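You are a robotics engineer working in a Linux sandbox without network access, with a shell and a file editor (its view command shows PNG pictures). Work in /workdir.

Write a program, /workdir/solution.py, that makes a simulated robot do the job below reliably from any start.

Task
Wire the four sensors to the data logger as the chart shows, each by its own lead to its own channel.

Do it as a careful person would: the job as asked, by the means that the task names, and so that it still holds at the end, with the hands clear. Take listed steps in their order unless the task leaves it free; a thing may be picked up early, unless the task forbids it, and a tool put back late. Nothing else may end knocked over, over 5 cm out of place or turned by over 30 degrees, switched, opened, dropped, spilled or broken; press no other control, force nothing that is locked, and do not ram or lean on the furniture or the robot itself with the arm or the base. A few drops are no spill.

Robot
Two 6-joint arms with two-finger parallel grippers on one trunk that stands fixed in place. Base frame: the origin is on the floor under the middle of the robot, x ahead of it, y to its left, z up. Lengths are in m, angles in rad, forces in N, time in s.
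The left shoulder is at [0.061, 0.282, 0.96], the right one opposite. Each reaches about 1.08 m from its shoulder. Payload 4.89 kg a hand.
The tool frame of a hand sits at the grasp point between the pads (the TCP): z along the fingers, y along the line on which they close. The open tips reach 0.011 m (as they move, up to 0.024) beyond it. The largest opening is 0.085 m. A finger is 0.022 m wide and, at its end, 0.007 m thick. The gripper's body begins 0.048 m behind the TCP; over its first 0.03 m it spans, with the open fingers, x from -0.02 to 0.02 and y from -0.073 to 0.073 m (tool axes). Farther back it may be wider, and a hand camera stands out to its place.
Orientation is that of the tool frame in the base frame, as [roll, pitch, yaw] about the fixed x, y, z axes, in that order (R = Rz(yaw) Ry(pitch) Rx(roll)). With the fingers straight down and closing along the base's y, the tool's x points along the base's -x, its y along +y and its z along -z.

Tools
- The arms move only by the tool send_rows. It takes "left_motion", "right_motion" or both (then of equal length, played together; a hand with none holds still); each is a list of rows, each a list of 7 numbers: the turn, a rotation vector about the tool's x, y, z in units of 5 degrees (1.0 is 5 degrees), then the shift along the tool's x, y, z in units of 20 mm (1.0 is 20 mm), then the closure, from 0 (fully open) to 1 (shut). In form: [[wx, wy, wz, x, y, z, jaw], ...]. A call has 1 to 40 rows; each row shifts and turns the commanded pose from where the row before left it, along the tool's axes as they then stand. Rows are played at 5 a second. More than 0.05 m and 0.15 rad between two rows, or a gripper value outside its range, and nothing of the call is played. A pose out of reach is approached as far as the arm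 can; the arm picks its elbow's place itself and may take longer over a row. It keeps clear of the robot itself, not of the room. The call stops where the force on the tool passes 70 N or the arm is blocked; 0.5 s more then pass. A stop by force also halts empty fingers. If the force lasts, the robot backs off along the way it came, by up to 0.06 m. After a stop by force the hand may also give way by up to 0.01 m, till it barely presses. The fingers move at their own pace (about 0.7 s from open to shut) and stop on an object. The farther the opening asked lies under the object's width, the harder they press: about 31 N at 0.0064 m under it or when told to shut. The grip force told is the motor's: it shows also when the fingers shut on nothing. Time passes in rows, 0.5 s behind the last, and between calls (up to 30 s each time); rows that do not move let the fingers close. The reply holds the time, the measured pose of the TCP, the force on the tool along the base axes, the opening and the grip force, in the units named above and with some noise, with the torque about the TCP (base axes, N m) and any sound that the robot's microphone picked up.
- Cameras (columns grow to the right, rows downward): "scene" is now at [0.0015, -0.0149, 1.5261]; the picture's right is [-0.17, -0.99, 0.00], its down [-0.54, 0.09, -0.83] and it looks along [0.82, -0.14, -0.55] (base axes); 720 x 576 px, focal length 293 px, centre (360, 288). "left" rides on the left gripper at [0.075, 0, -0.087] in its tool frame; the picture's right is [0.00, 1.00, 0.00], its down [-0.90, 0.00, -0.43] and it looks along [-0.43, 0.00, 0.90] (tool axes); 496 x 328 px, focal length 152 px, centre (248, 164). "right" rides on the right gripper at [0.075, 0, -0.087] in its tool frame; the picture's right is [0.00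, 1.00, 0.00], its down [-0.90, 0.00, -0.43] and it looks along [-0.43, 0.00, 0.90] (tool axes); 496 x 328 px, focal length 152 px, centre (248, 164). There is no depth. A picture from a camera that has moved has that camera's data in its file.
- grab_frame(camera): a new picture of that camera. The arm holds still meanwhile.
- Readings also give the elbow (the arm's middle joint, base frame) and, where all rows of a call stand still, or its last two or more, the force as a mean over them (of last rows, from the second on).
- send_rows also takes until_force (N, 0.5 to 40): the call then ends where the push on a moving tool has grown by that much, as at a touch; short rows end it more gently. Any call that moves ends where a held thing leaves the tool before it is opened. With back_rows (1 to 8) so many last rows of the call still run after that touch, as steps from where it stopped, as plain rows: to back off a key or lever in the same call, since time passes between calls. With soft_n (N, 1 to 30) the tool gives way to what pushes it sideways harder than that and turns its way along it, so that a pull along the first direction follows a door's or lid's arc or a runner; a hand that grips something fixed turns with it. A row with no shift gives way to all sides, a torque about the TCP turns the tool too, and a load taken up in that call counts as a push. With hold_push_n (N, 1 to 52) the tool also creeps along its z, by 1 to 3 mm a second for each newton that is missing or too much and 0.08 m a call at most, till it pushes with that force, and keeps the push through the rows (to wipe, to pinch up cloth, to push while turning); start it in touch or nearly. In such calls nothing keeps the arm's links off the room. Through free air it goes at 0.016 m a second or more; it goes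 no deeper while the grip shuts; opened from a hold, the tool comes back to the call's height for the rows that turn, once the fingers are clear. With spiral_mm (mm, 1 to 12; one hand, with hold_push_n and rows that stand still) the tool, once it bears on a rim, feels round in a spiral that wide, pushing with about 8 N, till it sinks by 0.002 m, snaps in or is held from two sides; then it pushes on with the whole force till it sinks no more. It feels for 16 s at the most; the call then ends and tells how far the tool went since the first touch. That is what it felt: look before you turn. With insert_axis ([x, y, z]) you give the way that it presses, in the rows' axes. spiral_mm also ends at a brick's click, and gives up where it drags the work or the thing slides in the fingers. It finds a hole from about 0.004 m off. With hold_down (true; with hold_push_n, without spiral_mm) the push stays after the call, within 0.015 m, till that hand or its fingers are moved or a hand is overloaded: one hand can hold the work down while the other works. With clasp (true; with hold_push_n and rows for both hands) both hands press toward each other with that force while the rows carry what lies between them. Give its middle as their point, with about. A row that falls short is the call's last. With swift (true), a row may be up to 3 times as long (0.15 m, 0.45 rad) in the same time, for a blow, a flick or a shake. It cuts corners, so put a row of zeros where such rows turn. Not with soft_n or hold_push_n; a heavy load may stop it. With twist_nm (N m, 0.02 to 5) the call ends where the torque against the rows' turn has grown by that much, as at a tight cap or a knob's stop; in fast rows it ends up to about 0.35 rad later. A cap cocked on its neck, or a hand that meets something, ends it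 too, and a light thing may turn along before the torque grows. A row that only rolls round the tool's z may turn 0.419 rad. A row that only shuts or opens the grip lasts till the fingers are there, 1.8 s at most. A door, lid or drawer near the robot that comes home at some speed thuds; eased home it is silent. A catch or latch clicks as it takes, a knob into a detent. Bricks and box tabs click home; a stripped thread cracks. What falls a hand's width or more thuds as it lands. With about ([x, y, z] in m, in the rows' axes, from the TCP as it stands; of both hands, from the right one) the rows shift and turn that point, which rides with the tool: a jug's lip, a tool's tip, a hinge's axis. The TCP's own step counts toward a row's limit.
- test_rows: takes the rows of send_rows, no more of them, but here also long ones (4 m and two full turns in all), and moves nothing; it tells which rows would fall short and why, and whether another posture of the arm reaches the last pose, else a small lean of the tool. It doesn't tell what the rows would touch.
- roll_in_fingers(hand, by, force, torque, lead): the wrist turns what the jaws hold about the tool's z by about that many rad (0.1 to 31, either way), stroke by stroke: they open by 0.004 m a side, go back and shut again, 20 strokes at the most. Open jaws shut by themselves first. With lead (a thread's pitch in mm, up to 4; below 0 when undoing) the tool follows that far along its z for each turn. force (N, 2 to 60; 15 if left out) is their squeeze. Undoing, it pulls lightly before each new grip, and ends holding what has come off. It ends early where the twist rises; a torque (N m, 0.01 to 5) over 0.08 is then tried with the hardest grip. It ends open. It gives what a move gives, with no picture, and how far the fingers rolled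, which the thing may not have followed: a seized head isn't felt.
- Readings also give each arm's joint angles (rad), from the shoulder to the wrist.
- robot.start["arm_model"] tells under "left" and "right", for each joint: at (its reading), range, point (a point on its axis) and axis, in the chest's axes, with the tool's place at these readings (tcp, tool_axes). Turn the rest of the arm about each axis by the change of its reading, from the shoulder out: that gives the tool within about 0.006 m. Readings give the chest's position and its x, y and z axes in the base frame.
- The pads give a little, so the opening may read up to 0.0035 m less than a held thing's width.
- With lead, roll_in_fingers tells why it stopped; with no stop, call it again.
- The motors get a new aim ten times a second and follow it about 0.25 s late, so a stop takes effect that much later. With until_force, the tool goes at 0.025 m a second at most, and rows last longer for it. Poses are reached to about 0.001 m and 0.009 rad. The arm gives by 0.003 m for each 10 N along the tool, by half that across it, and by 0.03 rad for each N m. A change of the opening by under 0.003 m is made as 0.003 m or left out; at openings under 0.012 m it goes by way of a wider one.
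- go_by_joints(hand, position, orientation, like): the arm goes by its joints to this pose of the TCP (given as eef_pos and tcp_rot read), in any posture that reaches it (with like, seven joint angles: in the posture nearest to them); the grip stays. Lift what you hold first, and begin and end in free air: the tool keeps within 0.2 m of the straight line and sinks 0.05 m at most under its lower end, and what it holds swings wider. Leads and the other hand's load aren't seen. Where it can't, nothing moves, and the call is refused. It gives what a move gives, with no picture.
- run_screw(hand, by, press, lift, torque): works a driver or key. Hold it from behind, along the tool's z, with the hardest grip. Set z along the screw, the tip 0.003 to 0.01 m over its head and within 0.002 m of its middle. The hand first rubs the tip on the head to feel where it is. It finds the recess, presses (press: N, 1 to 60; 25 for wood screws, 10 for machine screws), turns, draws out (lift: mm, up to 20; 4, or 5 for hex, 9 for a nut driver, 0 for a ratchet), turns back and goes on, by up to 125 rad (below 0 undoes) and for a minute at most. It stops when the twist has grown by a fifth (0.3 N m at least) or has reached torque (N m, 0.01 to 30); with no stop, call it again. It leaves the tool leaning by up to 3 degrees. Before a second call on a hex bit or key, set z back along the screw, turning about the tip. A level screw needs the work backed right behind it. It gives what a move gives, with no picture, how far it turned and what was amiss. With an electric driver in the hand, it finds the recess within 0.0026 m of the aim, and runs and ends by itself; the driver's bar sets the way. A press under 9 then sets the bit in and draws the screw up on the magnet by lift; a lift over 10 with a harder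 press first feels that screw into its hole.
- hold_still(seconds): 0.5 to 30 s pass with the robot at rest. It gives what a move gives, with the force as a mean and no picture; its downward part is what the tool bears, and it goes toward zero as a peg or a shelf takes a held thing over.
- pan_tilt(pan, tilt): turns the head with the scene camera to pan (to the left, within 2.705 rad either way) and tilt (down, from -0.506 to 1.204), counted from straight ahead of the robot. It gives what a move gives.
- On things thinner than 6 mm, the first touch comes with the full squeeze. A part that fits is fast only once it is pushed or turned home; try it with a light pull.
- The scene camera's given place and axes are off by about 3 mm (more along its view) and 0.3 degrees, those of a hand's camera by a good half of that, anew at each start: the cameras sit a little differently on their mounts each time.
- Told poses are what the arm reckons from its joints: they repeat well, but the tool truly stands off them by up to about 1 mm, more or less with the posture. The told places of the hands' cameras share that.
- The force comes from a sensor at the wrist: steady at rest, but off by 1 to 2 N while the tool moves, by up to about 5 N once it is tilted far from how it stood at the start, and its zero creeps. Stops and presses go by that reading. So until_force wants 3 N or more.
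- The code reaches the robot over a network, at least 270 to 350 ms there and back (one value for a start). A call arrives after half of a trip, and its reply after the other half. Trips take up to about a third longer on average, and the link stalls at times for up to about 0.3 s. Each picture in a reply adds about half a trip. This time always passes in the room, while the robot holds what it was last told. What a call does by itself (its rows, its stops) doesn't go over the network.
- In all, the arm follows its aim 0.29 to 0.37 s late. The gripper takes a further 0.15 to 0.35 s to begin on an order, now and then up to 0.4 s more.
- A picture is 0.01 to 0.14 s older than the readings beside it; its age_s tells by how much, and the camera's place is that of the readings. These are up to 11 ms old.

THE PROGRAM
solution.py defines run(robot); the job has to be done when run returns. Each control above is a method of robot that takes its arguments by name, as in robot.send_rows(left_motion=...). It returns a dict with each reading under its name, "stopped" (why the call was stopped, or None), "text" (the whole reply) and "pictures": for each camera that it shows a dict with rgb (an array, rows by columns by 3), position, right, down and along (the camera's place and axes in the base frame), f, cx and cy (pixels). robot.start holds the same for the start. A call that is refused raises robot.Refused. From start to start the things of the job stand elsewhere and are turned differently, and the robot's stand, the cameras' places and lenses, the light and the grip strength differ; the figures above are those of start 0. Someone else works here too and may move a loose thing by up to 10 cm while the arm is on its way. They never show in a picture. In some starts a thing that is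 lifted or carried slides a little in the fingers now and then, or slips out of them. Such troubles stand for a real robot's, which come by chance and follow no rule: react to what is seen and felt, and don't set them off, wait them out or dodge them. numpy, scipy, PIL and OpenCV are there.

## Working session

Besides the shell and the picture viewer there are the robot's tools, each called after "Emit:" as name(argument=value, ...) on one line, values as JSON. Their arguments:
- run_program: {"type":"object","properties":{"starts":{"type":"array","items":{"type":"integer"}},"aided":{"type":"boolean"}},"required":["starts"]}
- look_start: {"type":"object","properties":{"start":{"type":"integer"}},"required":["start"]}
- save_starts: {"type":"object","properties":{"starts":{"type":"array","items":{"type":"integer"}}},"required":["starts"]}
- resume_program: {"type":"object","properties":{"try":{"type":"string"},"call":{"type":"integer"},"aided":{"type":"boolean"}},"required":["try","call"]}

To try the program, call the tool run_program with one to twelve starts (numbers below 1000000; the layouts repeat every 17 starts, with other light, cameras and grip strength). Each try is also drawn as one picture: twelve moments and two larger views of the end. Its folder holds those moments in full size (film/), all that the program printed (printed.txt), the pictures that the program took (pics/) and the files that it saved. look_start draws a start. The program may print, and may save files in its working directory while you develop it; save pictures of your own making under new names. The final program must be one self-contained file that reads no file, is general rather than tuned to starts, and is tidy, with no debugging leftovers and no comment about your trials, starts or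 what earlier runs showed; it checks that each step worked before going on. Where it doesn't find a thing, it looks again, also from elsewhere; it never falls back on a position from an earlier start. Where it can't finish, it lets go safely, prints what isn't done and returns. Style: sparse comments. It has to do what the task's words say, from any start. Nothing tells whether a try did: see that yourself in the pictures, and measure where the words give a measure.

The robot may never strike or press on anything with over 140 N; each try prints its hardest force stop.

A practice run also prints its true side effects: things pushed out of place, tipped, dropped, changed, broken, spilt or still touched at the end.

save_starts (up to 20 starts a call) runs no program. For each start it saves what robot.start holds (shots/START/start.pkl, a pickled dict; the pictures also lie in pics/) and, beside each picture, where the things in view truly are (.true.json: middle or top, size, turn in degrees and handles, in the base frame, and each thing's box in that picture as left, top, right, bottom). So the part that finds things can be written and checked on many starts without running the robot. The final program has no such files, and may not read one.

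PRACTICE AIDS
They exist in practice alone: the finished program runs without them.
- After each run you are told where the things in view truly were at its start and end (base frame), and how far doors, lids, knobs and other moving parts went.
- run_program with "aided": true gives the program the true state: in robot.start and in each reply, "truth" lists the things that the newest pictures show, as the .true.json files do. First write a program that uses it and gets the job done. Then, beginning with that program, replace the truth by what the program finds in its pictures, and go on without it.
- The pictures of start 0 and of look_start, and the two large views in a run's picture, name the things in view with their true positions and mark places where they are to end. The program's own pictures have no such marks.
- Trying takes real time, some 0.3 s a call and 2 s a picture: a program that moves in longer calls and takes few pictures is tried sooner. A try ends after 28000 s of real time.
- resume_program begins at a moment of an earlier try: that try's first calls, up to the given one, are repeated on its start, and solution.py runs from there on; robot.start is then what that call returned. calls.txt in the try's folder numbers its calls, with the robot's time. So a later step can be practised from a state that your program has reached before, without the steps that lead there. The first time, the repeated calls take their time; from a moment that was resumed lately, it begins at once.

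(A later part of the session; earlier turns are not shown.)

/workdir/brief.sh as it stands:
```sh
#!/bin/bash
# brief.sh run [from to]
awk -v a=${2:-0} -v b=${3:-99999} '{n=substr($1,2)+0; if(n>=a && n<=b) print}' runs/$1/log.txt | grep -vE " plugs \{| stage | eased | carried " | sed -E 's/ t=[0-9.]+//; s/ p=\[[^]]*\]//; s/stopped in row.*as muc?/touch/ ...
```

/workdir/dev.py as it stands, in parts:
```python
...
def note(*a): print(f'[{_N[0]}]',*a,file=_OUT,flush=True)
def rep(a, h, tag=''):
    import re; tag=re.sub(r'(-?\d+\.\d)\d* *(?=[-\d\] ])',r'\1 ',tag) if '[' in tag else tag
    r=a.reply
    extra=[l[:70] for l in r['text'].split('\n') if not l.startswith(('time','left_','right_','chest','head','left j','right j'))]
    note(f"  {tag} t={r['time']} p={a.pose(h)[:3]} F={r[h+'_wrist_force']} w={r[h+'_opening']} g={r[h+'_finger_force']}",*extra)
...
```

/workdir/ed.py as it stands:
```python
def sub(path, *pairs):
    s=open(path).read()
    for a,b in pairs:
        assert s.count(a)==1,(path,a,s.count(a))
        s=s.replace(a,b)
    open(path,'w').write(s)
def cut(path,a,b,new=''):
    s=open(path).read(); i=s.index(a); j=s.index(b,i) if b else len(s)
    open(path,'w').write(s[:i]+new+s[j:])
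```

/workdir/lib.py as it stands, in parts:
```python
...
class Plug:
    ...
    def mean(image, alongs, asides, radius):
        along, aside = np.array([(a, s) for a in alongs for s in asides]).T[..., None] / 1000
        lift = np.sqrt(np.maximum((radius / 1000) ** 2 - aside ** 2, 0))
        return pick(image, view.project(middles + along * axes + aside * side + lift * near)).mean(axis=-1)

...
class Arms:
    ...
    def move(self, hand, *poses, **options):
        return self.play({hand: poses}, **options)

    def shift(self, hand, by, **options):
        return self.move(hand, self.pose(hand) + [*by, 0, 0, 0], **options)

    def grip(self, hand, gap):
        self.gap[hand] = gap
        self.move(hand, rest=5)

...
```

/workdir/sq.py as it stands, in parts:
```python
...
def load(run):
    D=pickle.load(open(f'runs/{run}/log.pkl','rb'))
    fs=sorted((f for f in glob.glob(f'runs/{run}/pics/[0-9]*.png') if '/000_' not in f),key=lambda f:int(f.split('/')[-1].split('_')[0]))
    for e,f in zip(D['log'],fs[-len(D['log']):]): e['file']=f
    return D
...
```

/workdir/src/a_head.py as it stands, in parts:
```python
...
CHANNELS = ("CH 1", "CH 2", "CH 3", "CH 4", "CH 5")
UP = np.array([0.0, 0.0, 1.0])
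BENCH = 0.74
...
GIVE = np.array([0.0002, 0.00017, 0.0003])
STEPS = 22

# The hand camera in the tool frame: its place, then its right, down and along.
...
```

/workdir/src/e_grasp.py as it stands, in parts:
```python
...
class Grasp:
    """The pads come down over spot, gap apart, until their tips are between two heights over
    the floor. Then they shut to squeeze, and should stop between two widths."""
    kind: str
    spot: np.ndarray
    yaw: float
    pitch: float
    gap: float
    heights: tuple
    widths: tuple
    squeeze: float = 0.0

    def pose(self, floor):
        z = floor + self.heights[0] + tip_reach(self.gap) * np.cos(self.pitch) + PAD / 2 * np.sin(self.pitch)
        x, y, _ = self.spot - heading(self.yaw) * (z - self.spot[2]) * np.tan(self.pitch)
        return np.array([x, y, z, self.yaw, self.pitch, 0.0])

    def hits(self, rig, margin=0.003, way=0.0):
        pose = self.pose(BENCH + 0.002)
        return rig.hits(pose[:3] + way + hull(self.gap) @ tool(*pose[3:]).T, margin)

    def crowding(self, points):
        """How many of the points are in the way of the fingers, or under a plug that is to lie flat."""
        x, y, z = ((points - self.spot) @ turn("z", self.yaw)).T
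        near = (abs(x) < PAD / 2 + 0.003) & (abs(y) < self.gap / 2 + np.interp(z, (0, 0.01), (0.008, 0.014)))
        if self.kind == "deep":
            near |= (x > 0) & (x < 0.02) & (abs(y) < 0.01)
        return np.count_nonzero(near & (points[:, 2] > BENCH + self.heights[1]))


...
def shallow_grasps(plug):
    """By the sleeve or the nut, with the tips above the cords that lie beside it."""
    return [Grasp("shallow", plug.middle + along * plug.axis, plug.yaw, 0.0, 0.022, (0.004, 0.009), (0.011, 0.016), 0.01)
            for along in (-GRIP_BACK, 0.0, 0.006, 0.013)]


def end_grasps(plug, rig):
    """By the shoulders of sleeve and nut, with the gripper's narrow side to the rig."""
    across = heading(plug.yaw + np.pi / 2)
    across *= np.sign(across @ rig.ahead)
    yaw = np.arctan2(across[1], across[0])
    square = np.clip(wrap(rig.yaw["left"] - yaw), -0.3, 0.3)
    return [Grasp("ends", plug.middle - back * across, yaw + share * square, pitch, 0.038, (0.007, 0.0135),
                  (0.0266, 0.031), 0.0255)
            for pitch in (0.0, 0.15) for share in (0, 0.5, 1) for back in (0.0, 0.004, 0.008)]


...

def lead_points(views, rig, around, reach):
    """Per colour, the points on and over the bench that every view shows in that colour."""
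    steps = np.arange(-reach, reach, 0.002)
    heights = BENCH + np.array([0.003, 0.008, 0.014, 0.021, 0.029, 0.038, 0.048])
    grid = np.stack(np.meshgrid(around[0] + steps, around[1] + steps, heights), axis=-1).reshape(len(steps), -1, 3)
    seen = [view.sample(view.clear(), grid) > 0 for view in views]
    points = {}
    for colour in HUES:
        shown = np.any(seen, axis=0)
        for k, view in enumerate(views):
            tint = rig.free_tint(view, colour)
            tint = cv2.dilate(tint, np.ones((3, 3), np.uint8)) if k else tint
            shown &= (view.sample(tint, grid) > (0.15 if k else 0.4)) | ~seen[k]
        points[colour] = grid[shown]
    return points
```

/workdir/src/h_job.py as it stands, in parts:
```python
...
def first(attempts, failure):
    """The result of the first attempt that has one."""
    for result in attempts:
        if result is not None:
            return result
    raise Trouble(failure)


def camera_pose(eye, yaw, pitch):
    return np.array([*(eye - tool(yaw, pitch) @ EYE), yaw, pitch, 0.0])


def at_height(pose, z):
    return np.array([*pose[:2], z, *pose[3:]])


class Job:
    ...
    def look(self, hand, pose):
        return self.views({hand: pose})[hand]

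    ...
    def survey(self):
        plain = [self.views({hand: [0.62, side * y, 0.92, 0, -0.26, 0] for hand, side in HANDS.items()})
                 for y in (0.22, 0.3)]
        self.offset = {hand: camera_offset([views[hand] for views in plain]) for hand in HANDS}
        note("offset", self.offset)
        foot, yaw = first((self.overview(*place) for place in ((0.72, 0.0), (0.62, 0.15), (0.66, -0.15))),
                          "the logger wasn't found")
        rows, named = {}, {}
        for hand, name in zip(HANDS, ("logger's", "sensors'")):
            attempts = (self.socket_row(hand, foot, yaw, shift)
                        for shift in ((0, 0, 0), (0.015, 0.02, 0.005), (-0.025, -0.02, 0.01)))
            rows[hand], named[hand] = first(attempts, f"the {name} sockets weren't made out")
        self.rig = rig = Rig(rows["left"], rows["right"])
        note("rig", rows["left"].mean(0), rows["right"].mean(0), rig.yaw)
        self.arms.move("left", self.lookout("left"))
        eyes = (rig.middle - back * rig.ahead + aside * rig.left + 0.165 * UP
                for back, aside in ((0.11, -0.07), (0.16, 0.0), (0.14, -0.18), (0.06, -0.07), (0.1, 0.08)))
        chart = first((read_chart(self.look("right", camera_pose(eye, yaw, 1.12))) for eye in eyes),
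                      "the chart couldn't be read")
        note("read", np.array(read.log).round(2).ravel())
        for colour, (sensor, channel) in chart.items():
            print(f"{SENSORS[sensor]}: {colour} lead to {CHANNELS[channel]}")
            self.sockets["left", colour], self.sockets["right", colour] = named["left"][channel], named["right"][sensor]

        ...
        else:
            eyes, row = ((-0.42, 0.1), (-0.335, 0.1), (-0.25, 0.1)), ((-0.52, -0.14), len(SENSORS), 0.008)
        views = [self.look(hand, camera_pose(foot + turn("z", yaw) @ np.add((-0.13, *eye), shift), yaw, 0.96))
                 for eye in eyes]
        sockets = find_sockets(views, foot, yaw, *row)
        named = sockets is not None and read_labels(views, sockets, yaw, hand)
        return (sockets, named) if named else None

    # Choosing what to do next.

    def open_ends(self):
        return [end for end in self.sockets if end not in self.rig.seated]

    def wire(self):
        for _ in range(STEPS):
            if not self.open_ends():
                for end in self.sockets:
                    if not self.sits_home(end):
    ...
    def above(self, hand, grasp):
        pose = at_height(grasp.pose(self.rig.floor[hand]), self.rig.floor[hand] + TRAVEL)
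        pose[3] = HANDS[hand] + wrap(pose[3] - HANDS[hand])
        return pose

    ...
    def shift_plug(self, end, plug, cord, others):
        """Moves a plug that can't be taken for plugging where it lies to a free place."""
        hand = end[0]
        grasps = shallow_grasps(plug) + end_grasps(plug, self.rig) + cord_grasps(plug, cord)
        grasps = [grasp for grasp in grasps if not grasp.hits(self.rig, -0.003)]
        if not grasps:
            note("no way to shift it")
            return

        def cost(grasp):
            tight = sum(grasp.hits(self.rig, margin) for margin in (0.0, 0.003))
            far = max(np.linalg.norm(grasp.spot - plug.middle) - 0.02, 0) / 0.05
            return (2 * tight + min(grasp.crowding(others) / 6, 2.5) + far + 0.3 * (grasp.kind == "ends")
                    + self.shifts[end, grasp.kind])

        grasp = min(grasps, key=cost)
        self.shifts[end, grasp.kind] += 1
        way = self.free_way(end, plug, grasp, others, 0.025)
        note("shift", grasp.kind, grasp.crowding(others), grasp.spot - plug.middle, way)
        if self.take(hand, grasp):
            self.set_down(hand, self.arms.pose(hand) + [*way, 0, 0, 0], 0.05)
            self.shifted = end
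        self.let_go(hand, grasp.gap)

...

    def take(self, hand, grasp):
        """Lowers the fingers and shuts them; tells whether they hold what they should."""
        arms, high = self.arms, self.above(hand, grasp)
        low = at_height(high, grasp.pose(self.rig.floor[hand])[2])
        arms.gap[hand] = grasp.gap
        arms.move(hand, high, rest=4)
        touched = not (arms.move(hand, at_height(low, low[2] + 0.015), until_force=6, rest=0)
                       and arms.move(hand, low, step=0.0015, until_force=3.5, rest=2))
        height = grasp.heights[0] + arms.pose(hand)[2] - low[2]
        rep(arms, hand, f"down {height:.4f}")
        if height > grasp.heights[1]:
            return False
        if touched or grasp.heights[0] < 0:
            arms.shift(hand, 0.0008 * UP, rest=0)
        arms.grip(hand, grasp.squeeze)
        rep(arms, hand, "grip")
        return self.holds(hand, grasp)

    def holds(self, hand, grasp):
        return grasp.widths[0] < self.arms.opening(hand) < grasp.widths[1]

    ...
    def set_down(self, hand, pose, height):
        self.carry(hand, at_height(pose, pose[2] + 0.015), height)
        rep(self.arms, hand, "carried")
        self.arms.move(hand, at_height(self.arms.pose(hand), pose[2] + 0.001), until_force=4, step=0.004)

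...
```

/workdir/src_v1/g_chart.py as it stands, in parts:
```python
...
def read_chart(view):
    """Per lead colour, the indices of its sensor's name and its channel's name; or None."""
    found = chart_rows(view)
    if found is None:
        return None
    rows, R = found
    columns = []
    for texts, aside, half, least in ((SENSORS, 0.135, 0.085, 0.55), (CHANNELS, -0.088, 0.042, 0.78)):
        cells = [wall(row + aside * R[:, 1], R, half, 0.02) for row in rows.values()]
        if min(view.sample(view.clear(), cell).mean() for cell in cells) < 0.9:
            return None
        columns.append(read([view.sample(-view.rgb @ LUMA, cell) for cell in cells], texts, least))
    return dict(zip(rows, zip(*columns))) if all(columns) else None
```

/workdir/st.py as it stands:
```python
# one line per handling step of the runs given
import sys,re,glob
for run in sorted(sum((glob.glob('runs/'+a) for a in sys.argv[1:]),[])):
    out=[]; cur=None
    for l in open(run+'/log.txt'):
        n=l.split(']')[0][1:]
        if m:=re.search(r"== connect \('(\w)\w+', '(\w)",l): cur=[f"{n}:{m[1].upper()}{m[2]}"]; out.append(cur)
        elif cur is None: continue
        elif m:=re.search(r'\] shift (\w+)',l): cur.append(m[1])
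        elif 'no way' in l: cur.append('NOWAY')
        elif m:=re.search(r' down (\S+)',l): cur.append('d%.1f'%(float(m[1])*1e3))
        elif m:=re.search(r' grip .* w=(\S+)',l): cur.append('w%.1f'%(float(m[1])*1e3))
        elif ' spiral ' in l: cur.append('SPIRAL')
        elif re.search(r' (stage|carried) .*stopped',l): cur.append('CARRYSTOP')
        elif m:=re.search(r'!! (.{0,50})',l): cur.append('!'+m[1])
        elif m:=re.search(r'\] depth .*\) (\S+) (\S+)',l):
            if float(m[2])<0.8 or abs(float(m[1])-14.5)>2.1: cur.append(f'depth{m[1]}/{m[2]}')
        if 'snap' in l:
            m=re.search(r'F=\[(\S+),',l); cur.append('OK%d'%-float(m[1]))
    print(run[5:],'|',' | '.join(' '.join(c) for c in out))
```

View /workdir/v/seq.png

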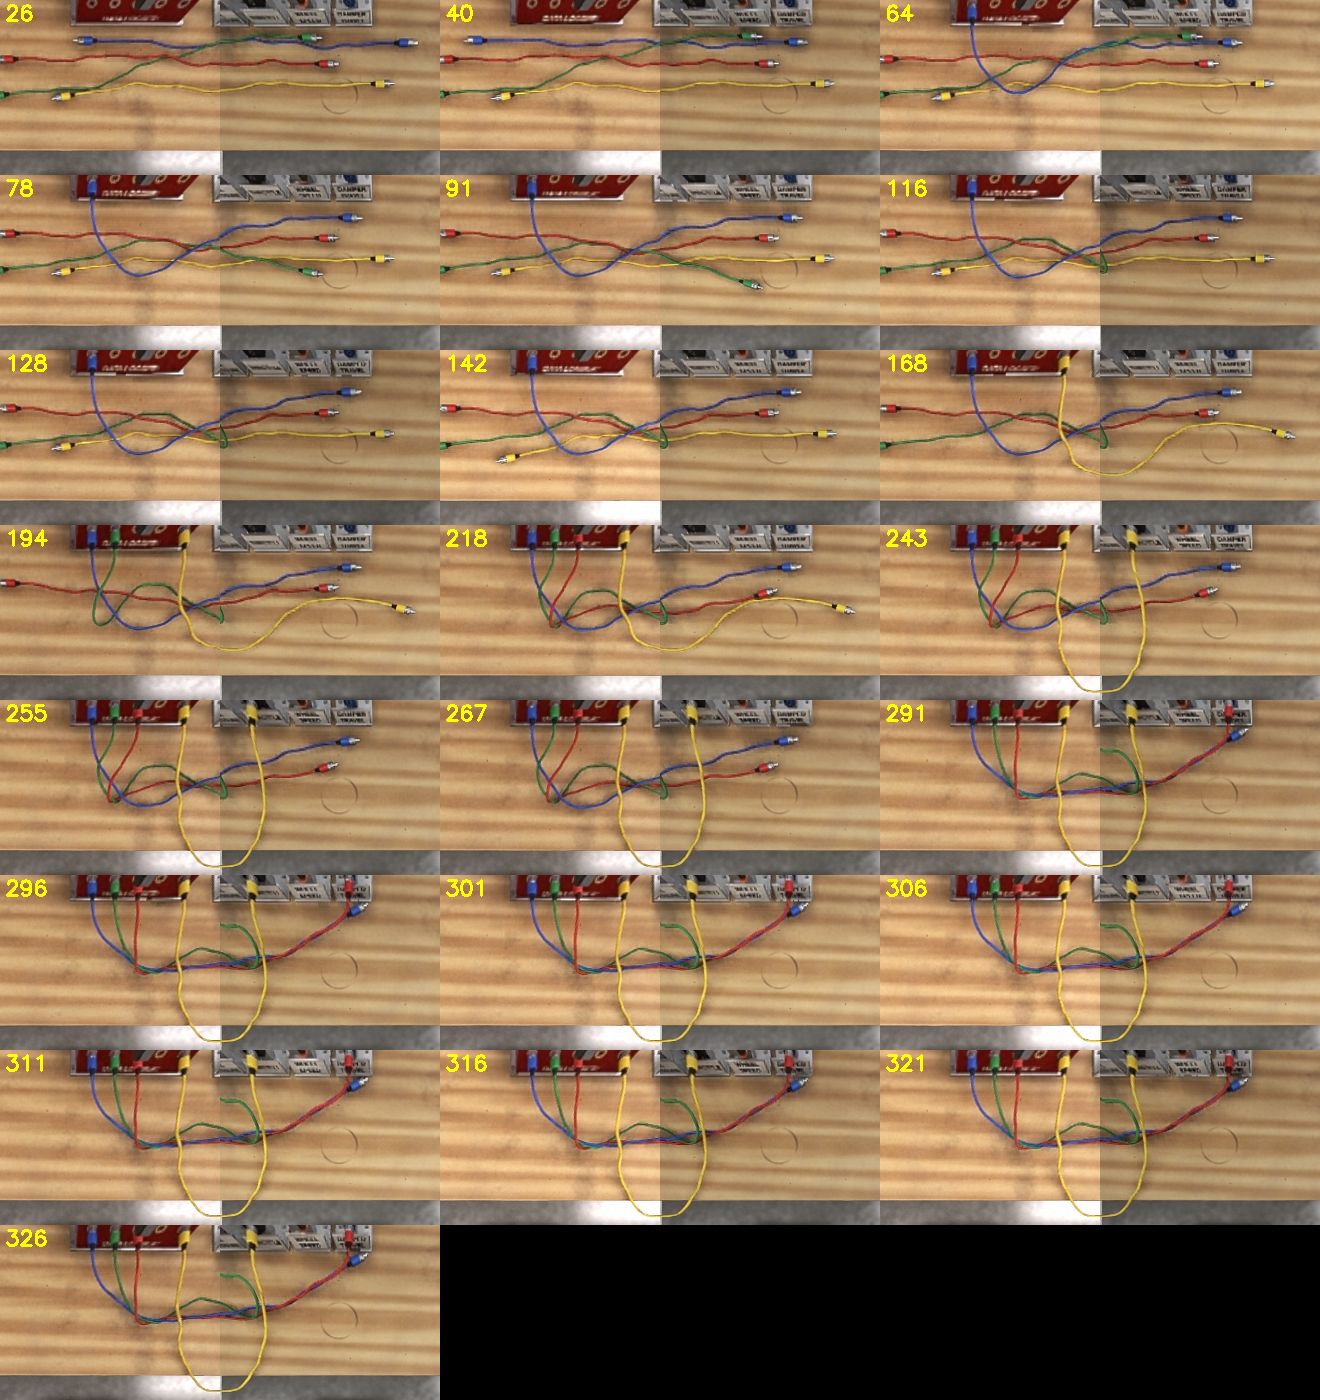

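View /workdir/start0/pics/000_scene.png

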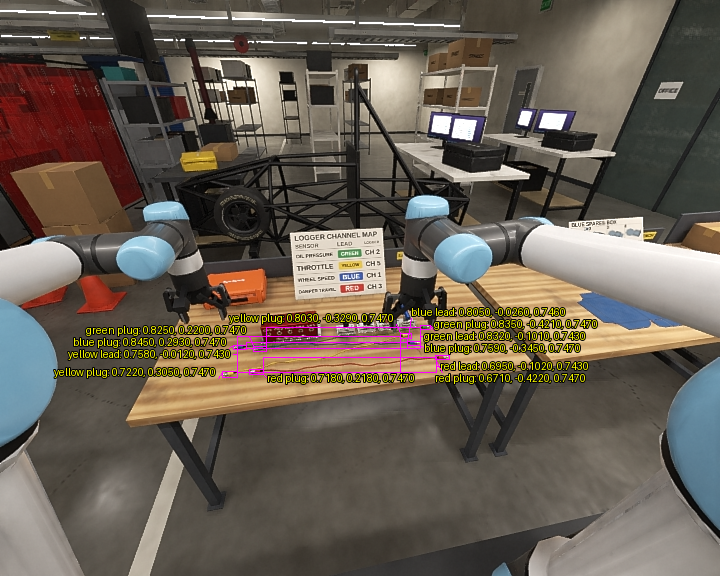

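```bash
cd /workdir; cp -r src src_v2; python3 - <<'E'
from ed import *
cut('src/e_grasp.py','def end_grasps','def lead_points','''def cord_spots(plug, cord):
    """Where the cord lies on the bench and which way it runs there, nearest to the plug first."""
    cord = cord[(cord[:, 2] < BENCH + 0.004) & (np.linalg.norm(cord - plug.middle, axis=1) > 0.03)]
    spots = []
    for point in sorted(cord, key=lambda p: np.linalg.norm(p - plug.middle)):
        near = cord[np.linalg.norm(cord - point, axis=1) < 0.012]
        if len(near) < 12 or any(np.linalg.norm(point - spot) < 0.008 for spot, _ in spots):
            continue
        spot = near.mean(axis=0)
        _, spread, (way, *_) = np.linalg.svd(near - spot, full_matrices=False)
        way *= np.sign(way @ (plug.middle - spot))
        if spread[0] > 2 * spread[1]:
            spots.append((spot, np.arctan2(way[1], way[0])))
    return spots


def cord_grasps(plug, cord, rig):
    """The cord is pinched, or dragged under the shut tips with the gripper's narrow side to the rig."""
    spots = cord_spots(plug, cord)
    pinches = [Grasp("pinch", spot, yaw, 0.0, 0.014, (-0.001, 0.0025), (0.0015, 0.007)) for spot, yaw in spots]
    drags = [Grasp("drag", spot + ahead * rig.ahead, rig.yaw["left"], 0.0, 0.0, (0.0025, 0.012))
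             for spot, _ in spots or [(plug.middle - 0.04 * plug.axis, plug.yaw)] for ahead in (0.003, -0.005)]
    return pinches + drags


''')
sub('src/e_grasp.py',('    widths: tuple\n','    widths: tuple = ()\n'),
 ('return np.count_nonzero(near & (points[:, 2] > BENCH + self.heights[1]))','return np.count_nonzero(near & (points[:, 2] > BENCH + min(self.heights[1], 0.009)))'))
sub('src/h_job.py',
 ('shallow_grasps(plug) + end_grasps(plug, self.rig) + cord_grasps(plug, cord)','shallow_grasps(plug) + cord_grasps(plug, cord, self.rig)'),
 ('0.3 * (grasp.kind == "ends")','0.3 * (grasp.kind == "drag")'),
 ('''        if self.take(hand, grasp):
            self.set_down(hand, self.arms.pose(hand) + [*way, 0, 0, 0], 0.05)
            self.shifted = end
''','''        if grasp.kind == "drag":
            if self.lower(hand, grasp):
                self.arms.shift(hand, way, step=0.004, hold_push_n=4)
                rep(self.arms, hand, "dragged")
                self.shifted = end
        elif self.take(hand, grasp):
            self.set_down(hand, self.arms.pose(hand) + [*way, 0, 0, 0], 0.05)
            self.shifted = end
'''),
)
cut('src/h_job.py','    def take(self','    def holds','''    def lower(self, hand, grasp):
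        """Lowers the fingers until they touch; tells whether they came down far enough."""
        arms, high = self.arms, self.above(hand, grasp)
        low = at_height(high, grasp.pose(self.rig.floor[hand])[2])
        arms.gap[hand] = grasp.gap
        arms.move(hand, high, rest=4)
        if arms.move(hand, at_height(low, low[2] + 0.015), until_force=6, rest=0):
            arms.move(hand, low, step=0.0015, until_force=3.5, rest=2)
        height = grasp.heights[0] + arms.pose(hand)[2] - low[2]
        rep(arms, hand, f"down {height:.4f}")
        return height < grasp.heights[1]

    def take(self, hand, grasp):
        """Tells whether the fingers have shut on what they should."""
        if not self.lower(hand, grasp):
            return False
        if self.arms.reply["stopped"] or grasp.heights[0] < 0:
            self.arms.shift(hand, 0.0008 * UP, rest=0)
        self.arms.grip(hand, grasp.squeeze)
        rep(self.arms, hand, "grip")
        return self.holds(hand, grasp)

''')
cut('src/h_job.py','        eyes = (rig.middle - back','        note("read"','''        chart = first(self.chart_readings(), "the chart couldn't be read")
''')
sub('src/h_job.py',('''    # Choosing what to do next.
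''','''    def chart_readings(self):
        """Reads the chart from place after place, and yields what two of them agree on."""
        rig, readings = self.rig, []
        for back, aside, up in CHART_EYES:
            eye = rig.middle - back * rig.ahead + aside * rig.left + up * UP
            chart = read_chart(self.look("right", camera_pose(eye, rig.yaw["right"], 1.05)))
            if chart and chart in readings:
                yield chart
            readings.append(chart)

    # Choosing what to do next.
'''))
sub('src/a_head.py',('STEPS = 22\n','''STEPS = 26

# Where the hand camera reads the chart from: back from the rig, to its left, and up.
CHART_EYES = ((0.11, -0.07, 0.165), (0.09, 0.0, 0.22), (0.14, -0.18, 0.2), (0.16, 0.0, 0.165),
              (0.06, -0.07, 0.2), (0.1, 0.08, 0.2), (0.14, -0.07, 0.24), (0.07, -0.14, 0.24))
'''))
sub('src/g_chart.py',('(CHANNELS, -0.088, 0.042, 0.78)','(CHANNELS, -0.088, 0.042, 0.6)'))
E
./mk.sh; grep -n "yaw" src/h_job.py | sed -n 1,14p
```

```text
15:def camera_pose(eye, yaw, pitch):
16:    return np.array([*(eye - tool(yaw, pitch) @ EYE), yaw, pitch, 0.0])
53:        foot, yaw = first((self.overview(*place) for place in ((0.72, 0.0), (0.62, 0.15), (0.66, -0.15))),
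57:            attempts = (self.socket_row(hand, foot, yaw, shift)
61:        note("rig", rows["left"].mean(0), rows["right"].mean(0), rig.yaw)
74:    def socket_row(self, hand, foot, yaw, shift):
80:        views = [self.look(hand, camera_pose(foot + turn("z", yaw) @ np.add((-0.13, *eye), shift), yaw, 0.96))
82:        sockets = find_sockets(views, foot, yaw, *row)
83:        named = sockets is not None and read_labels(views, sockets, yaw, hand)
91:            chart = read_chart(self.look("right", camera_pose(eye, rig.yaw["right"], 1.05)))
112:                    note("plugs", {k: (p.middle.round(3), round(p.yaw, 2), round(float(p.match), 2)) for k, p in plugs.items()} if _ == 0 else (len(plugs), len(self.open_ends())))
121:        return camera_pose(eye, self.rig.yaw[hand], 0.17)
160:        note("== connect", end, self.setbacks[end], plug.middle, round(plug.yaw, 2))
199:            note("hover", plug.middle - last.middle, round(plug.yaw - last.yaw, 2), round(float(plug.match), 2))
```

Emit:
run_program(starts=[13,14,16,7,1,10], aided=true)

```text
start 13: the program ran to its end; ended at 764 s after 331 calls; force stops 0; side effects: none; picture: runs/016_start13/film.png
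truly, at the start (base frame, m): green lead middle [0.772, 0.097, 0.744]; green plug middle [0.708, 0.41, 0.747], turned 9.0 degrees; green plug middle [0.821, -0.216, 0.747], turned 178.0 degrees; yellow lead middle [0.727, -0.038, 0.743]; yellow plug middle [0.706, 0.281, 0.747], turned -170.0 degrees; yellow plug middle [0.731, -0.358, 0.747], turned 178.0 degrees; blue lead middle [0.814, -0.083, 0.743]; blue plug middle [0.817, 0.237, 0.747], turned 0.0 degrees; blue plug middle [0.811, -0.404, 0.747], turned 177.0 degrees; red lead middle [0.779, 0.072, 0.744]; red plug middle [0.78, 0.393, 0.747], turned 3.0 degrees; red plug middle [0.77, -0.249, 0.747], turned 180.0 degrees
truly, at the end (base frame, m): green lead middle [0.687, 0.045, 0.759]; green plug middle [0.836, 0.193, 0.788], turned -88.0 degrees; green plug middle [0.834, -0.056, 0.787], turned 111.0 degrees; yellow lead middle [0.675, -0.042, 0.76]; yellow plug middle [0.834, 0.077, 0.788], turned 37.0 degrees; yellow plug middle [0.836, -0.137, 0.788], turned -91.0 degrees; blue lead middle [0.72, 0.006, 0.751]; blue plug middle [0.835, 0.232, 0.788], turned 67.0 degrees; blue plug middle [0.768, -0.298, 0.747], turned -165.0 degrees; red lead middle [0.734, -0.048, 0.764]; red plug middle [0.835, 0.156, 0.788], turned -99.0 degrees; red plug middle [0.835, -0.3, 0.788], turned 92.0 degrees
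OIL PRESSURE: green lead to CH 2
THROTTLE: yellow lead to CH 5
WHEEL SPEED: blue lead to CH 1
DAMPER TRAVEL: red lead to CH 3
seated 7 setbacks 19

start 14: the program ran to its end; ended at 649 s after 275 calls; force stops 0; side effects: none; picture: runs/016_start14/film.png
truly, at the start (base frame, m): green lead middle [0.803, -0.052, 0.744]; green plug middle [0.829, 0.259, 0.747], turned 10.0 degrees; green plug middle [0.737, -0.36, 0.747], turned 180.0 degrees; yellow lead middle [0.8, -0.043, 0.743]; yellow plug middle [0.762, 0.271, 0.747], turned -1.0 degrees; yellow plug middle [0.812, -0.355, 0.747], turned -10.0 degrees; blue lead middle [0.775, -0.087, 0.744]; blue plug middle [0.739, 0.23, 0.747], turned 2.0 degrees; blue plug middle [0.797, -0.406, 0.747], turned 175.0 degrees; red lead middle [0.694, -0.153, 0.743]; red plug middle [0.675, 0.168, 0.747], turned -177.0 degrees; red plug middle [0.712, -0.473, 0.747], turned -177.0 degrees
truly, at the end (base frame, m): green lead middle [0.733, -0.087, 0.764]; green plug middle [0.834, 0.094, 0.788], turned -87.0 degrees; green plug middle [0.836, -0.155, 0.788], turned -89.0 degrees; yellow lead middle [0.761, -0.119, 0.761]; yellow plug middle [0.835, -0.022, 0.788], turned -90.0 degrees; yellow plug middle [0.835, -0.237, 0.788], turned 77.0 degrees; blue lead middle [0.722, -0.113, 0.761]; blue plug middle [0.835, 0.132, 0.788], turned -47.0 degrees; blue plug middle [0.835, -0.319, 0.788], turned -88.0 degrees; red lead middle [0.718, -0.169, 0.759]; red plug middle [0.836, 0.055, 0.788], turned 73.0 degrees; red plug middle [0.836, -0.401, 0.788], turned -87.0 degrees; channel chart middle [1.061, -0.282, 0.873], turned -93.0 degrees
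OIL PRESSURE: green lead to CH 2
THROTTLE: yellow lead to CH 5
WHEEL SPEED: blue lead to CH 1
DAMPER TRAVEL: red lead to CH 3
seated 8 setbacks 3

start 16: the program ran to its end; ended at 623 s after 264 calls; force stops 0; side effects: none; picture: runs/016_start16/film.png
truly, at the start (base frame, m): green lead middle [0.648, 0.09, 0.743]; green plug middle [0.669, 0.41, 0.747], turned 170.0 degrees; green plug middle [0.629, -0.23, 0.747], turned 175.0 degrees; yellow lead middle [0.737, 0.116, 0.743]; yellow plug middle [0.757, 0.432, 0.747], turned -175.0 degrees; yellow plug middle [0.706, -0.201, 0.747], turned -9.0 degrees; blue lead middle [0.76, 0.073, 0.744]; blue plug middle [0.709, 0.382, 0.747], turned 177.0 degrees; blue plug middle [0.814, -0.238, 0.747], turned 9.0 degrees; red lead middle [0.695, -0.015, 0.744]; red plug middle [0.638, 0.301, 0.747], turned -162.0 degrees; red plug middle [0.747, -0.331, 0.747], turned 10.0 degrees
truly, at the end (base frame, m): green lead middle [0.685, 0.082, 0.76]; green plug middle [0.835, 0.243, 0.788], turned -50.0 degrees; green plug middle [0.835, -0.005, 0.788], turned -90.0 degrees; yellow lead middle [0.738, 0.037, 0.761]; yellow plug middle [0.836, 0.127, 0.788], turned -114.0 degrees; yellow plug middle [0.836, -0.087, 0.788], turned -89.0 degrees; blue lead middle [0.719, 0.056, 0.76]; blue plug middle [0.836, 0.283, 0.788], turned -89.0 degrees; blue plug middle [0.835, -0.169, 0.788], turned 111.0 degrees; red lead middle [0.717, -0.019, 0.76]; red plug middle [0.836, 0.205, 0.788], turned 88.0 degrees; red plug middle [0.835, -0.251, 0.788], turned -114.0 degrees
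OIL PRESSURE: green lead to CH 2
THROTTLE: yellow lead to CH 5
WHEEL SPEED: blue lead to CH 1
DAMPER TRAVEL: red lead to CH 3
seated 8 setbacks 2

start 7: the program ran to its end; ended at 625 s after 271 calls; force stops 0; side effects: none; picture: runs/016_start7/film.png
truly, at the start (base frame, m): green lead middle [0.852, -0.043, 0.743]; green plug middle [0.813, 0.276, 0.747], turned -79.0 degrees; green plug middle [0.892, -0.361, 0.747], turned -173.0 degrees; yellow lead middle [0.713, 0.099, 0.743]; yellow plug middle [0.735, 0.419, 0.747], turned 176.0 degrees; yellow plug middle [0.689, -0.221, 0.747], turned 173.0 degrees; blue lead middle [0.816, 0.03, 0.743]; blue plug middle [0.825, 0.35, 0.747], turned -1.0 degrees; blue plug middle [0.809, -0.291, 0.747], turned 36.0 degrees; red lead middle [0.787, -0.07, 0.744]; red plug middle [0.86, 0.233, 0.747], turned 160.0 degrees; red plug middle [0.8, -0.387, 0.747], turned 6.0 degrees
truly, at the end (base frame, m): green lead middle [0.781, 0.044, 0.76]; green plug middle [0.886, 0.243, 0.788], turned -83.0 degrees; green plug middle [0.885, -0.006, 0.788], turned 23.0 degrees; yellow lead middle [0.726, 0.028, 0.758]; yellow plug middle [0.886, 0.127, 0.788], turned -68.0 degrees; yellow plug middle [0.886, -0.087, 0.788], turned -92.0 degrees; blue lead middle [0.767, 0.056, 0.758]; blue plug middle [0.885, 0.282, 0.788], turned -89.0 degrees; blue plug middle [0.884, -0.169, 0.787], turned 166.0 degrees; red lead middle [0.768, -0.011, 0.763]; red plug middle [0.885, 0.205, 0.789], turned 96.0 degrees; red plug middle [0.885, -0.251, 0.788], turned 148.0 degrees
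OIL PRESSURE: green lead to CH 2
THROTTLE: yellow lead to CH 5
WHEEL SPEED: blue lead to CH 1
DAMPER TRAVEL: red lead to CH 3
seated 8 setbacks 3

start 1: the program ran to its end; ended at 737 s after 298 calls; force stops 0; side effects: none; picture: runs/016_start1/film.png
truly, at the start (base frame, m): green lead middle [0.807, -0.064, 0.743]; green plug middle [0.781, 0.255, 0.747], turned -176.0 degrees; green plug middle [0.833, -0.383, 0.747], turned -175.0 degrees; yellow lead middle [0.711, -0.076, 0.743]; yellow plug middle [0.697, 0.244, 0.747], turned -178.0 degrees; yellow plug middle [0.724, -0.397, 0.747], turned 180.0 degrees; blue lead middle [0.802, -0.165, 0.744]; blue plug middle [0.805, 0.156, 0.747], turned -176.0 degrees; blue plug middle [0.798, -0.486, 0.747], turned 0.0 degrees; red lead middle [0.657, -0.175, 0.743]; red plug middle [0.653, 0.146, 0.747], turned 180.0 degrees; red plug middle [0.66, -0.496, 0.747], turned -180.0 degrees
truly, at the end (base frame, m): green lead middle [0.758, -0.057, 0.768]; green plug middle [0.834, 0.094, 0.787], turned -97.0 degrees; green plug middle [0.834, -0.155, 0.788], turned -93.0 degrees; yellow lead middle [0.678, -0.109, 0.758]; yellow plug middle [0.835, -0.023, 0.788], turned 66.0 degrees; yellow plug middle [0.835, -0.237, 0.788], turned -94.0 degrees; blue lead middle [0.719, -0.095, 0.761]; blue plug middle [0.835, 0.133, 0.787], turned -98.0 degrees; blue plug middle [0.835, -0.319, 0.788], turned -95.0 degrees; red lead middle [0.716, -0.171, 0.764]; red plug middle [0.835, 0.055, 0.788], turned 61.0 degrees; red plug middle [0.834, -0.401, 0.788], turned -80.0 degrees
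OIL PRESSURE: green lead to CH 2
THROTTLE: yellow lead to CH 5
WHEEL SPEED: blue lead to CH 1
DAMPER TRAVEL: red lead to CH 3
seated 8 setbacks 5

start 10: the program ran to its end; ended at 728 s after 302 calls; force stops 0; side effects: none; picture: runs/016_start10/film.png
truly, at the start (base frame, m): green lead middle [0.755, 0.013, 0.743]; green plug middle [0.792, 0.332, 0.747], turned 173.0 degrees; green plug middle [0.719, -0.306, 0.747], turned 173.0 degrees; yellow lead middle [0.723, -0.063, 0.743]; yellow plug middle [0.749, 0.257, 0.747], turned 174.0 degrees; yellow plug middle [0.688, -0.381, 0.747], turned -24.0 degrees; blue lead middle [0.81, -0.097, 0.743]; blue plug middle [0.801, 0.223, 0.747], turned 2.0 degrees; blue plug middle [0.819, -0.418, 0.747], turned 19.0 degrees; red lead middle [0.688, -0.141, 0.743]; red plug middle [0.671, 0.179, 0.747], turned 17.0 degrees; red plug middle [0.706, -0.461, 0.747], turned -179.0 degrees
truly, at the end (base frame, m): green lead middle [0.712, 0.004, 0.758]; green plug middle [0.835, 0.144, 0.788], turned 65.0 degrees; green plug middle [0.836, -0.105, 0.788], turned -90.0 degrees; yellow lead middle [0.689, -0.042, 0.757]; yellow plug middle [0.836, 0.027, 0.788], turned 93.0 degrees; yellow plug middle [0.835, -0.187, 0.788], turned 94.0 degrees; blue lead middle [0.716, -0.039, 0.759]; blue plug middle [0.835, 0.182, 0.787], turned -70.0 degrees; blue plug middle [0.836, -0.269, 0.788], turned -93.0 degrees; red lead middle [0.718, -0.119, 0.761]; red plug middle [0.835, 0.104, 0.787], turned 57.0 degrees; red plug middle [0.835, -0.351, 0.788], turned -90.0 degrees
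OIL PRESSURE: green lead to CH 2
THROTTLE: yellow lead to CH 5
WHEEL SPEED: blue lead to CH 1
DAMPER TRAVEL: red lead to CH 3
seated 8 setbacks 5
```

```bash
cd /workdir; python3 st.py '016*' | sed -E 's/ d[0-9.-]+ w1[34]\.[0-9] OK/ OK/g; s/hand out of reach, approached as far as the a? ?/OOR/g'; python3 sq.py 016_start13 200 340; grep -E "shift drag|dragged" runs/016_start13/log.txt | cut -c1-220 | head -20
```

```text
016_start1 | 29:Lb drag d6.2 | 40:Lb shallow d5.8 w13.5 | 53:Lb OK16 | 78:Rg drag d2.8 | 89:Lg drag d6.1 | 100:Lg OK18 | 125:Rg shallow d3.8 w14.1 | 138:Rg OK12 | 162:Lr OK17 | 186:Ly OK17 | 211:Ry OK14 | 235:Rb OK12 | 258:Rr OK15
016_start10 | 29:Lb shallow d3.5 w14.0 | 42:Lb OK15 | 66:Lr OK12 | 90:Ly OK13 | 114:Lg OK14 | 138:Ry shallow d3.4 w15.6 | 151:Ry drag d9.0 | 162:Ry shallow d4.5 w14.0 | 175:Ry OK11 | 200:Rb drag d5.4 | 211:Rb OK18 | 237:Rg OK13 | 262:Rr OK11
016_start13 | 29:Lb drag d5.9 | 40:Lb OK14 | 64:Rg drag d5.4 | 75:Rg pinch d0.9 w3.2 | 89:Rg OK12 | 112:Ly drag d6.1 | 123:Ly OK18 | 148:Lg OK20 | 174:Lr OK14 | 198:Ry OK14 | 222:Rr OK19 | 247:Rb | 252:Rb | 257:Rb | 262:Rb | 267:Rb | 272:Rb | 277:Rb | 282:Rb | 287:Rb | 292:Rb | 297:Rb | 302:Rb pinch d0.7 w3.6 CARRYSTOP | 316:Rb | 321:Rb | 326:Rb
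016_start14 | 29:Ry drag d6.1 | 40:Ry shallow d3.9 w14.0 | 53:Ry OK10 | 77:Lr OK20 | 102:Lb OK15 | 126:Ly OK10 | 150:Lg OK11 | 174:Rg drag d6.0 | 185:Rg OK20 | 210:Rb OK17 | 234:Rr OK22
016_start16 | 29:Rb drag d6.0 | 40:Rb OK9 | 63:Lr shallow d3.7 w13.6 | 76:Lr OK16 | 102:Lg OK14 | 126:Ly OK14 | 151:Rg OK17 | 175:Ry OK11 | 199:Lb OK13 | 224:Rr OK15
016_start7 | 31:Lr drag d5.8 | 42:Lr shallow d9.7 | 52:Ly OK14 | 76:Ry OK9 | 99:Rb OK12 | 123:Rr OK9 | 146:Rg OK15 | 170:Lg OK13 | 194:Lb OK13 | 220:Lr drag d6.6 | 231:Lr OK15
[31] shift drag 0 [ 0.003  -0.035  -0.0032] [0.  0.1 0. ]
[35]   dragged t=74.1 p=[0.8218 0.299  0.7682] F=[-0.2, -2.9, 3.8] w=0.0 g=21.8
[66] shift drag 1 [-0.0032  0.0969 -0.0045] [-0.12  0.    0.  ]
[70]   dragged t=164.9 p=[ 0.702  -0.1197  0.7689] F=[2.6, -0.4, 3.5] w=0.0 g=24.0
[114] shift drag 0 [ 0.     -0.035  -0.0032] [-0.025  0.     0.   ]
[118]   dragged t=286.6 p=[0.6845 0.2438 0.7682] F=[2.5, -0.2, 4.1] w=0.0 g=15.7
```

View /workdir/v/seq.png

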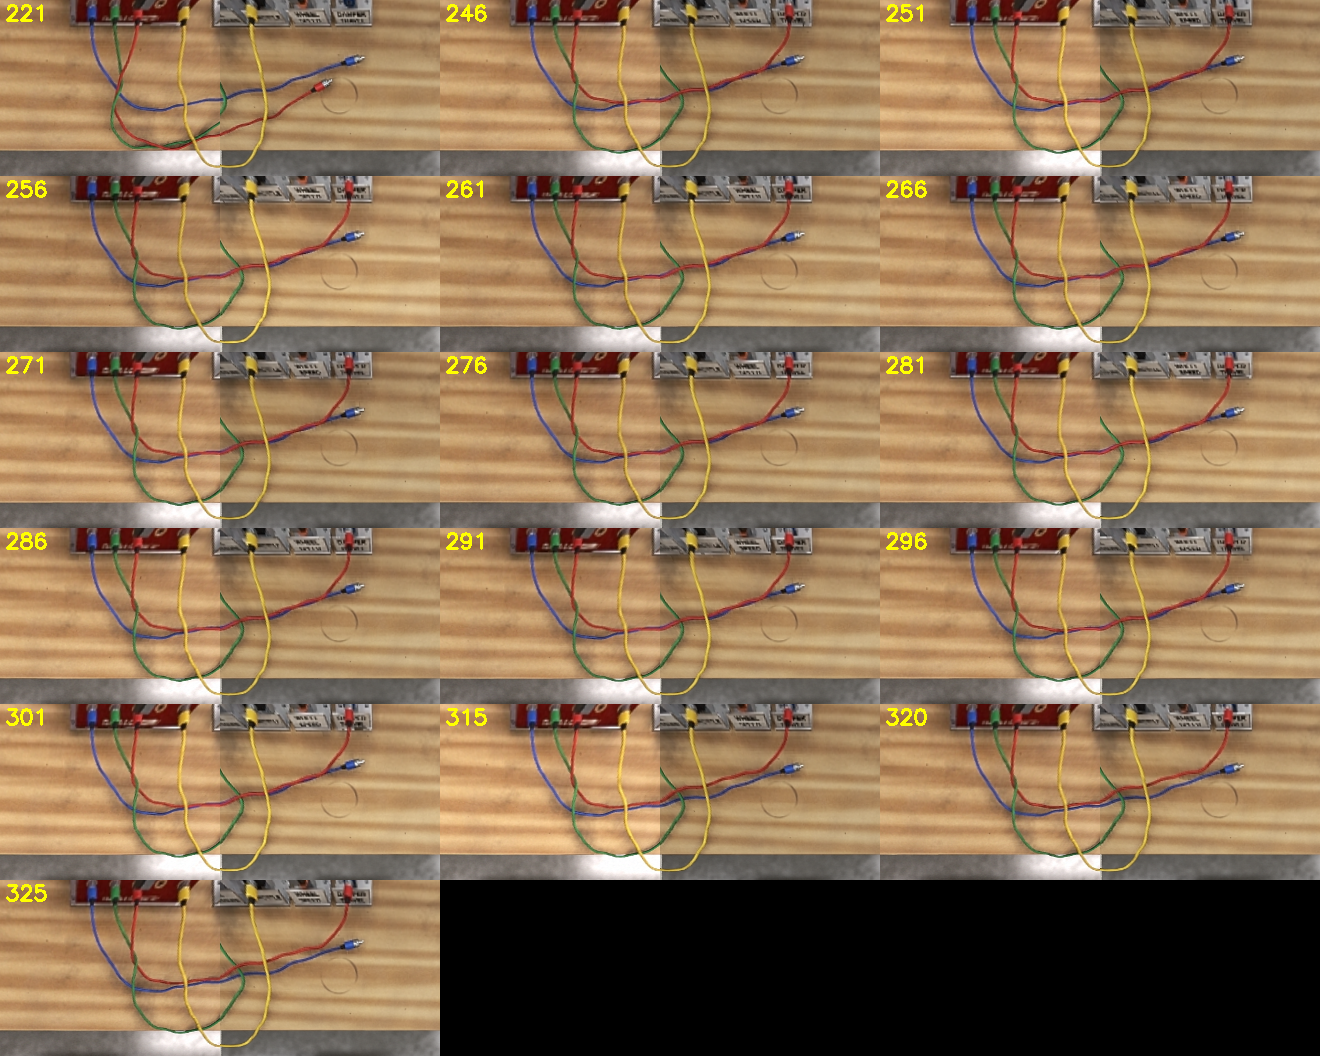

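```bash
cd /workdir; ./brief.sh 016_start13 244 318 | head -50; python3 - <<'E'
from sq import *
D=load('016_start13')
L=[e for e in D['log'] if 'hover' in e['tags'] and e['n'] in range(247,305)]
print([e['n'] for e in L])
ims=[cv2.resize(cv2.imread(e['file']),None,fx=1.5,fy=1.5,interpolation=cv2.INTER_CUBIC) for e in (L[0],L[-1])]
cv2.imwrite('v/a.png',np.hstack(ims))
E
```

```text
[244] depth right red 13.5 1.0
[247] plugs (1,1)
[247] == connect right blue 0 [ 0.7779 -0.3001 0.7475] -1.26
[252] plugs (1,1)
[252] == connect right blue 1 [ 0.7778 -0.3002 0.7475] -1.25
[257] plugs (1,1)
[257] == connect right blue 2 [ 0.7778 -0.3003 0.7475] -1.28
[262] plugs (1,1)
[262] == connect right blue 3 [ 0.7777 -0.3004 0.7475] -1.28
[267] plugs (1,1)
[267] == connect right blue 4 [ 0.7777 -0.3002 0.7475] -1.28
[272] plugs (1,1)
[272] == connect right blue 5 [ 0.7777 -0.2999 0.7475] -1.26
[277] plugs (1,1)
[277] == connect right blue 6 [ 0.7778 -0.3001 0.7475] -1.28
[282] plugs (1,1)
[282] == connect right blue 7 [ 0.778 -0.3 0.7475] -1.25
[287] plugs (1,1)
[287] == connect right blue 8 [ 0.7777 -0.3003 0.7475] -1.29
[292] plugs (1,1)
[292] == connect right blue 9 [ 0.7778 -0.3003 0.7475] -1.27
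[297] plugs (1,1)
[297] == connect right blue 10 [ 0.7778 -0.3 0.7475] -1.26
[302] plugs (1,1)
[302] == connect right blue 11 [ 0.778 -0.3002 0.7475] -1.25
[304] hover [0.0011 0.0008 0. ] -0.01 0.61
[304] deep True 67 False
[304] shift pinch 59 [-0.0107 0.0334 -0.0045] [-0.0739 0.0306 0. ]
[307] down 0.0007 F=[-0.2,-0.6,0.8] w=0.0137 touch
[309] grip F=[0.5,-0.6,0.1] w=0.0036
[316] plugs (1,1)
[316] == connect right blue 12 [ 0.7695 -0.2984 0.7475] -1.29
[249, 254, 259, 264, 269, 274, 279, 284, 289, 294, 299, 304]
```

View /workdir/v/a.png

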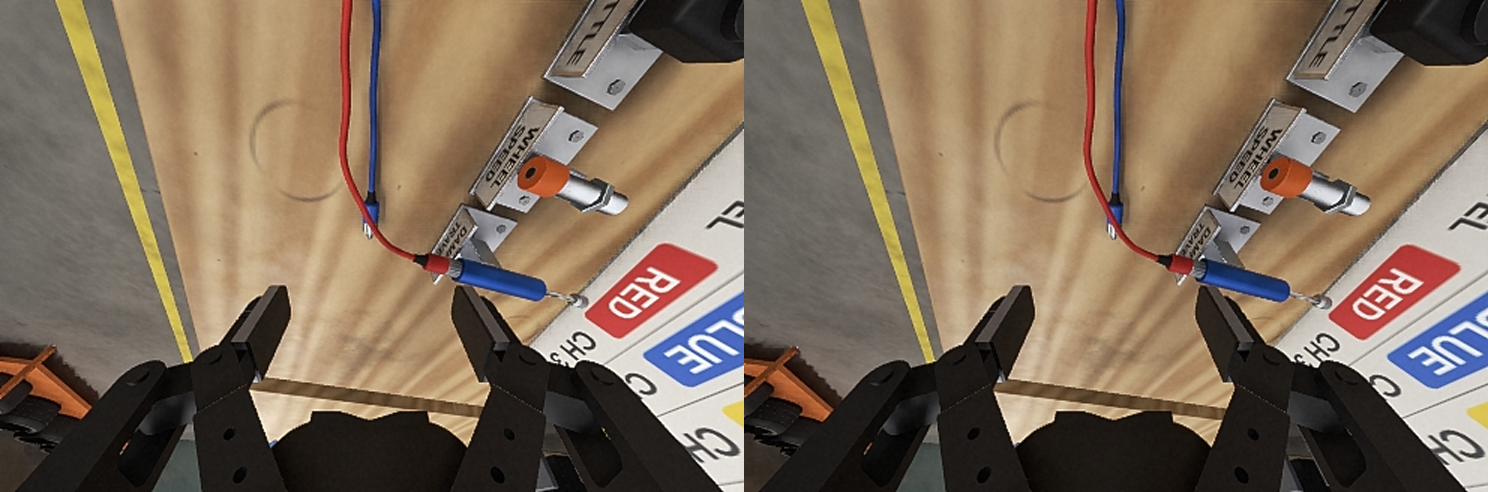

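```bash
cd /workdir; awk '{n=substr($1,2)+0; if(n>=304 && n<=316) print}' runs/016_start13/log.txt | cut -c1-250; grep -E "^ *(30[5-9]|31[0-3])\b" runs/016_start13/calls.txt | cut -c1-200; ls runs/016_start13/ runs/016_start13/film
```

```text
[304] hover [0.0011 0.0008 0.    ] -0.01 0.61
[304] deep True 67 False
[304] shift pinch 59 [-0.0107  0.0334 -0.0045] [-0.0739  0.0306  0.    ]
[307]   down 0.0007 t=716.5 p=[ 0.7683 -0.2661  0.765 ] F=[-0.2, -0.6, 0.8] w=0.0137 g=0.0 stopped in row 11 (right hand): the force on the tool changed by as mu
[309]   grip t=720.4 p=[ 0.7683 -0.2659  0.7664] F=[0.5, -0.6, 0.1] w=0.0036 g=30.1
[310]   carried t=723.2 p=[ 0.7586 -0.2631  0.7898] F=[5.2, -3.0, -1.1] w=0.0036 g=29.9 stopped in row 4 (right hand): the force on the tool changed by as muc
[316] plugs (1, 1)
[316] == connect ('right', 'blue') 12 [ 0.7695 -0.2984  0.7475] -1.29
305 709.5 s send_rows
306 713.5 s send_rows
307 716.5 s send_rows
308 717.7 s send_rows
309 720.4 s send_rows
310 723.2 s send_rows
311 725.5 s send_rows
312 728.7 s send_rows
313 730.9 s send_rows
runs/016_start13/:
calls.txt
film
film.png
log.pkl
log.txt
pics
printed.txt
solution.py

runs/016_start13/film:
00_0s.png
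01_26s.png
02_61s.png
03_87s.png
04_119s.png
05_178s.png
06_226s.png
07_329s.png
08_414s.png
09_518s.png
10_714s.png
11_764s.png
```

```bash
cd /workdir; ./brief.sh 016_start1 78 92 | head -12; ./brief.sh 016_start7 31 52 | head -14; python3 - <<'E'
from sq import *
ims=[]
for run,ns in (('016_start1',(80,91,127)),('016_start7',(33,44,222)),('016_start10',(140,153,164))):
    D=load(run); row=[]
    for n in ns:
        e=min((e for e in D['log'] if 'hover' in e['tags']),key=lambda e:abs(e['n']-n))
        im=cv2.imread(e['file'])[20:220,110:386]; im=cv2.resize(im,None,fx=1.7,fy=1.7,interpolation=cv2.INTER_CUBIC); cv2.putText(im,f"{run} {e['n']}",(5,20),0,0.6,(0,255,255),2); row.append(im)
    ims.append(np.hstack(row))
cv2.imwrite('v/a.png',np.vstack(ims))
E
```

```text
[78] plugs (7,7)
[78] == connect right green 0 [ 0.837 -0.3768 0.7497] -1.44
[80] hover [-0.0026 -0.0022 0. ] -0.05 0.99
[80] deep True 0 False
[80] shift drag 0 [-0.0068 0.0392 -0.0067] [-0. -0.12 0. ]
[83] down 0.0028 F=[-0.5,-0.3,1.7] w=0.0
[84] dragged F=[-0.2,2.4,4.1] w=0.0
[89] plugs (7,7)
[89] == connect left green 0 [0.7684 0.1393 0.7457] 1.64
[91] hover [ 0.0006 -0.0003 0. ] 0.04 0.81
[91] deep True 57 False
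[91] shift drag 0 [ 0.0076 -0.0397 0. ] [-0.0318 0.0318 0. ]
[31] == connect left red 0 [0.859 0.2344 0.746 ] 1.11
[33] hover [-0.0001 0.0002 0. ] -0.02 0.96
[33] deep True 0 False
[33] shift drag 0 [-0.0132 -0.0319 -0.003 ] [-0.0924 -0.0383 0. ]
[36] down 0.0058 F=[-0.3,-0.3,0.8] w=0.0 touch
[37] dragged F=[1.6,1.1,3.8] w=0.0
[42] plugs (8,8)
[42] == connect left red 1 [0.7631 0.198 0.746 ] 1.15
[44] hover [0.0007 0.0001 0. ] -0.03 1.0
[44] deep False 174 False
[44] shift shallow 84 [-0.0026 -0.0054 0. ] [ 0.0231 -0.0096 0. ]
[47] down 0.0097 F=[-1.0,0.1,2.1] w=0.022 touch
[52] plugs (8,8)
[52] == connect left yellow 0 [0.7338 0.42 0.746 ] 1.54
```

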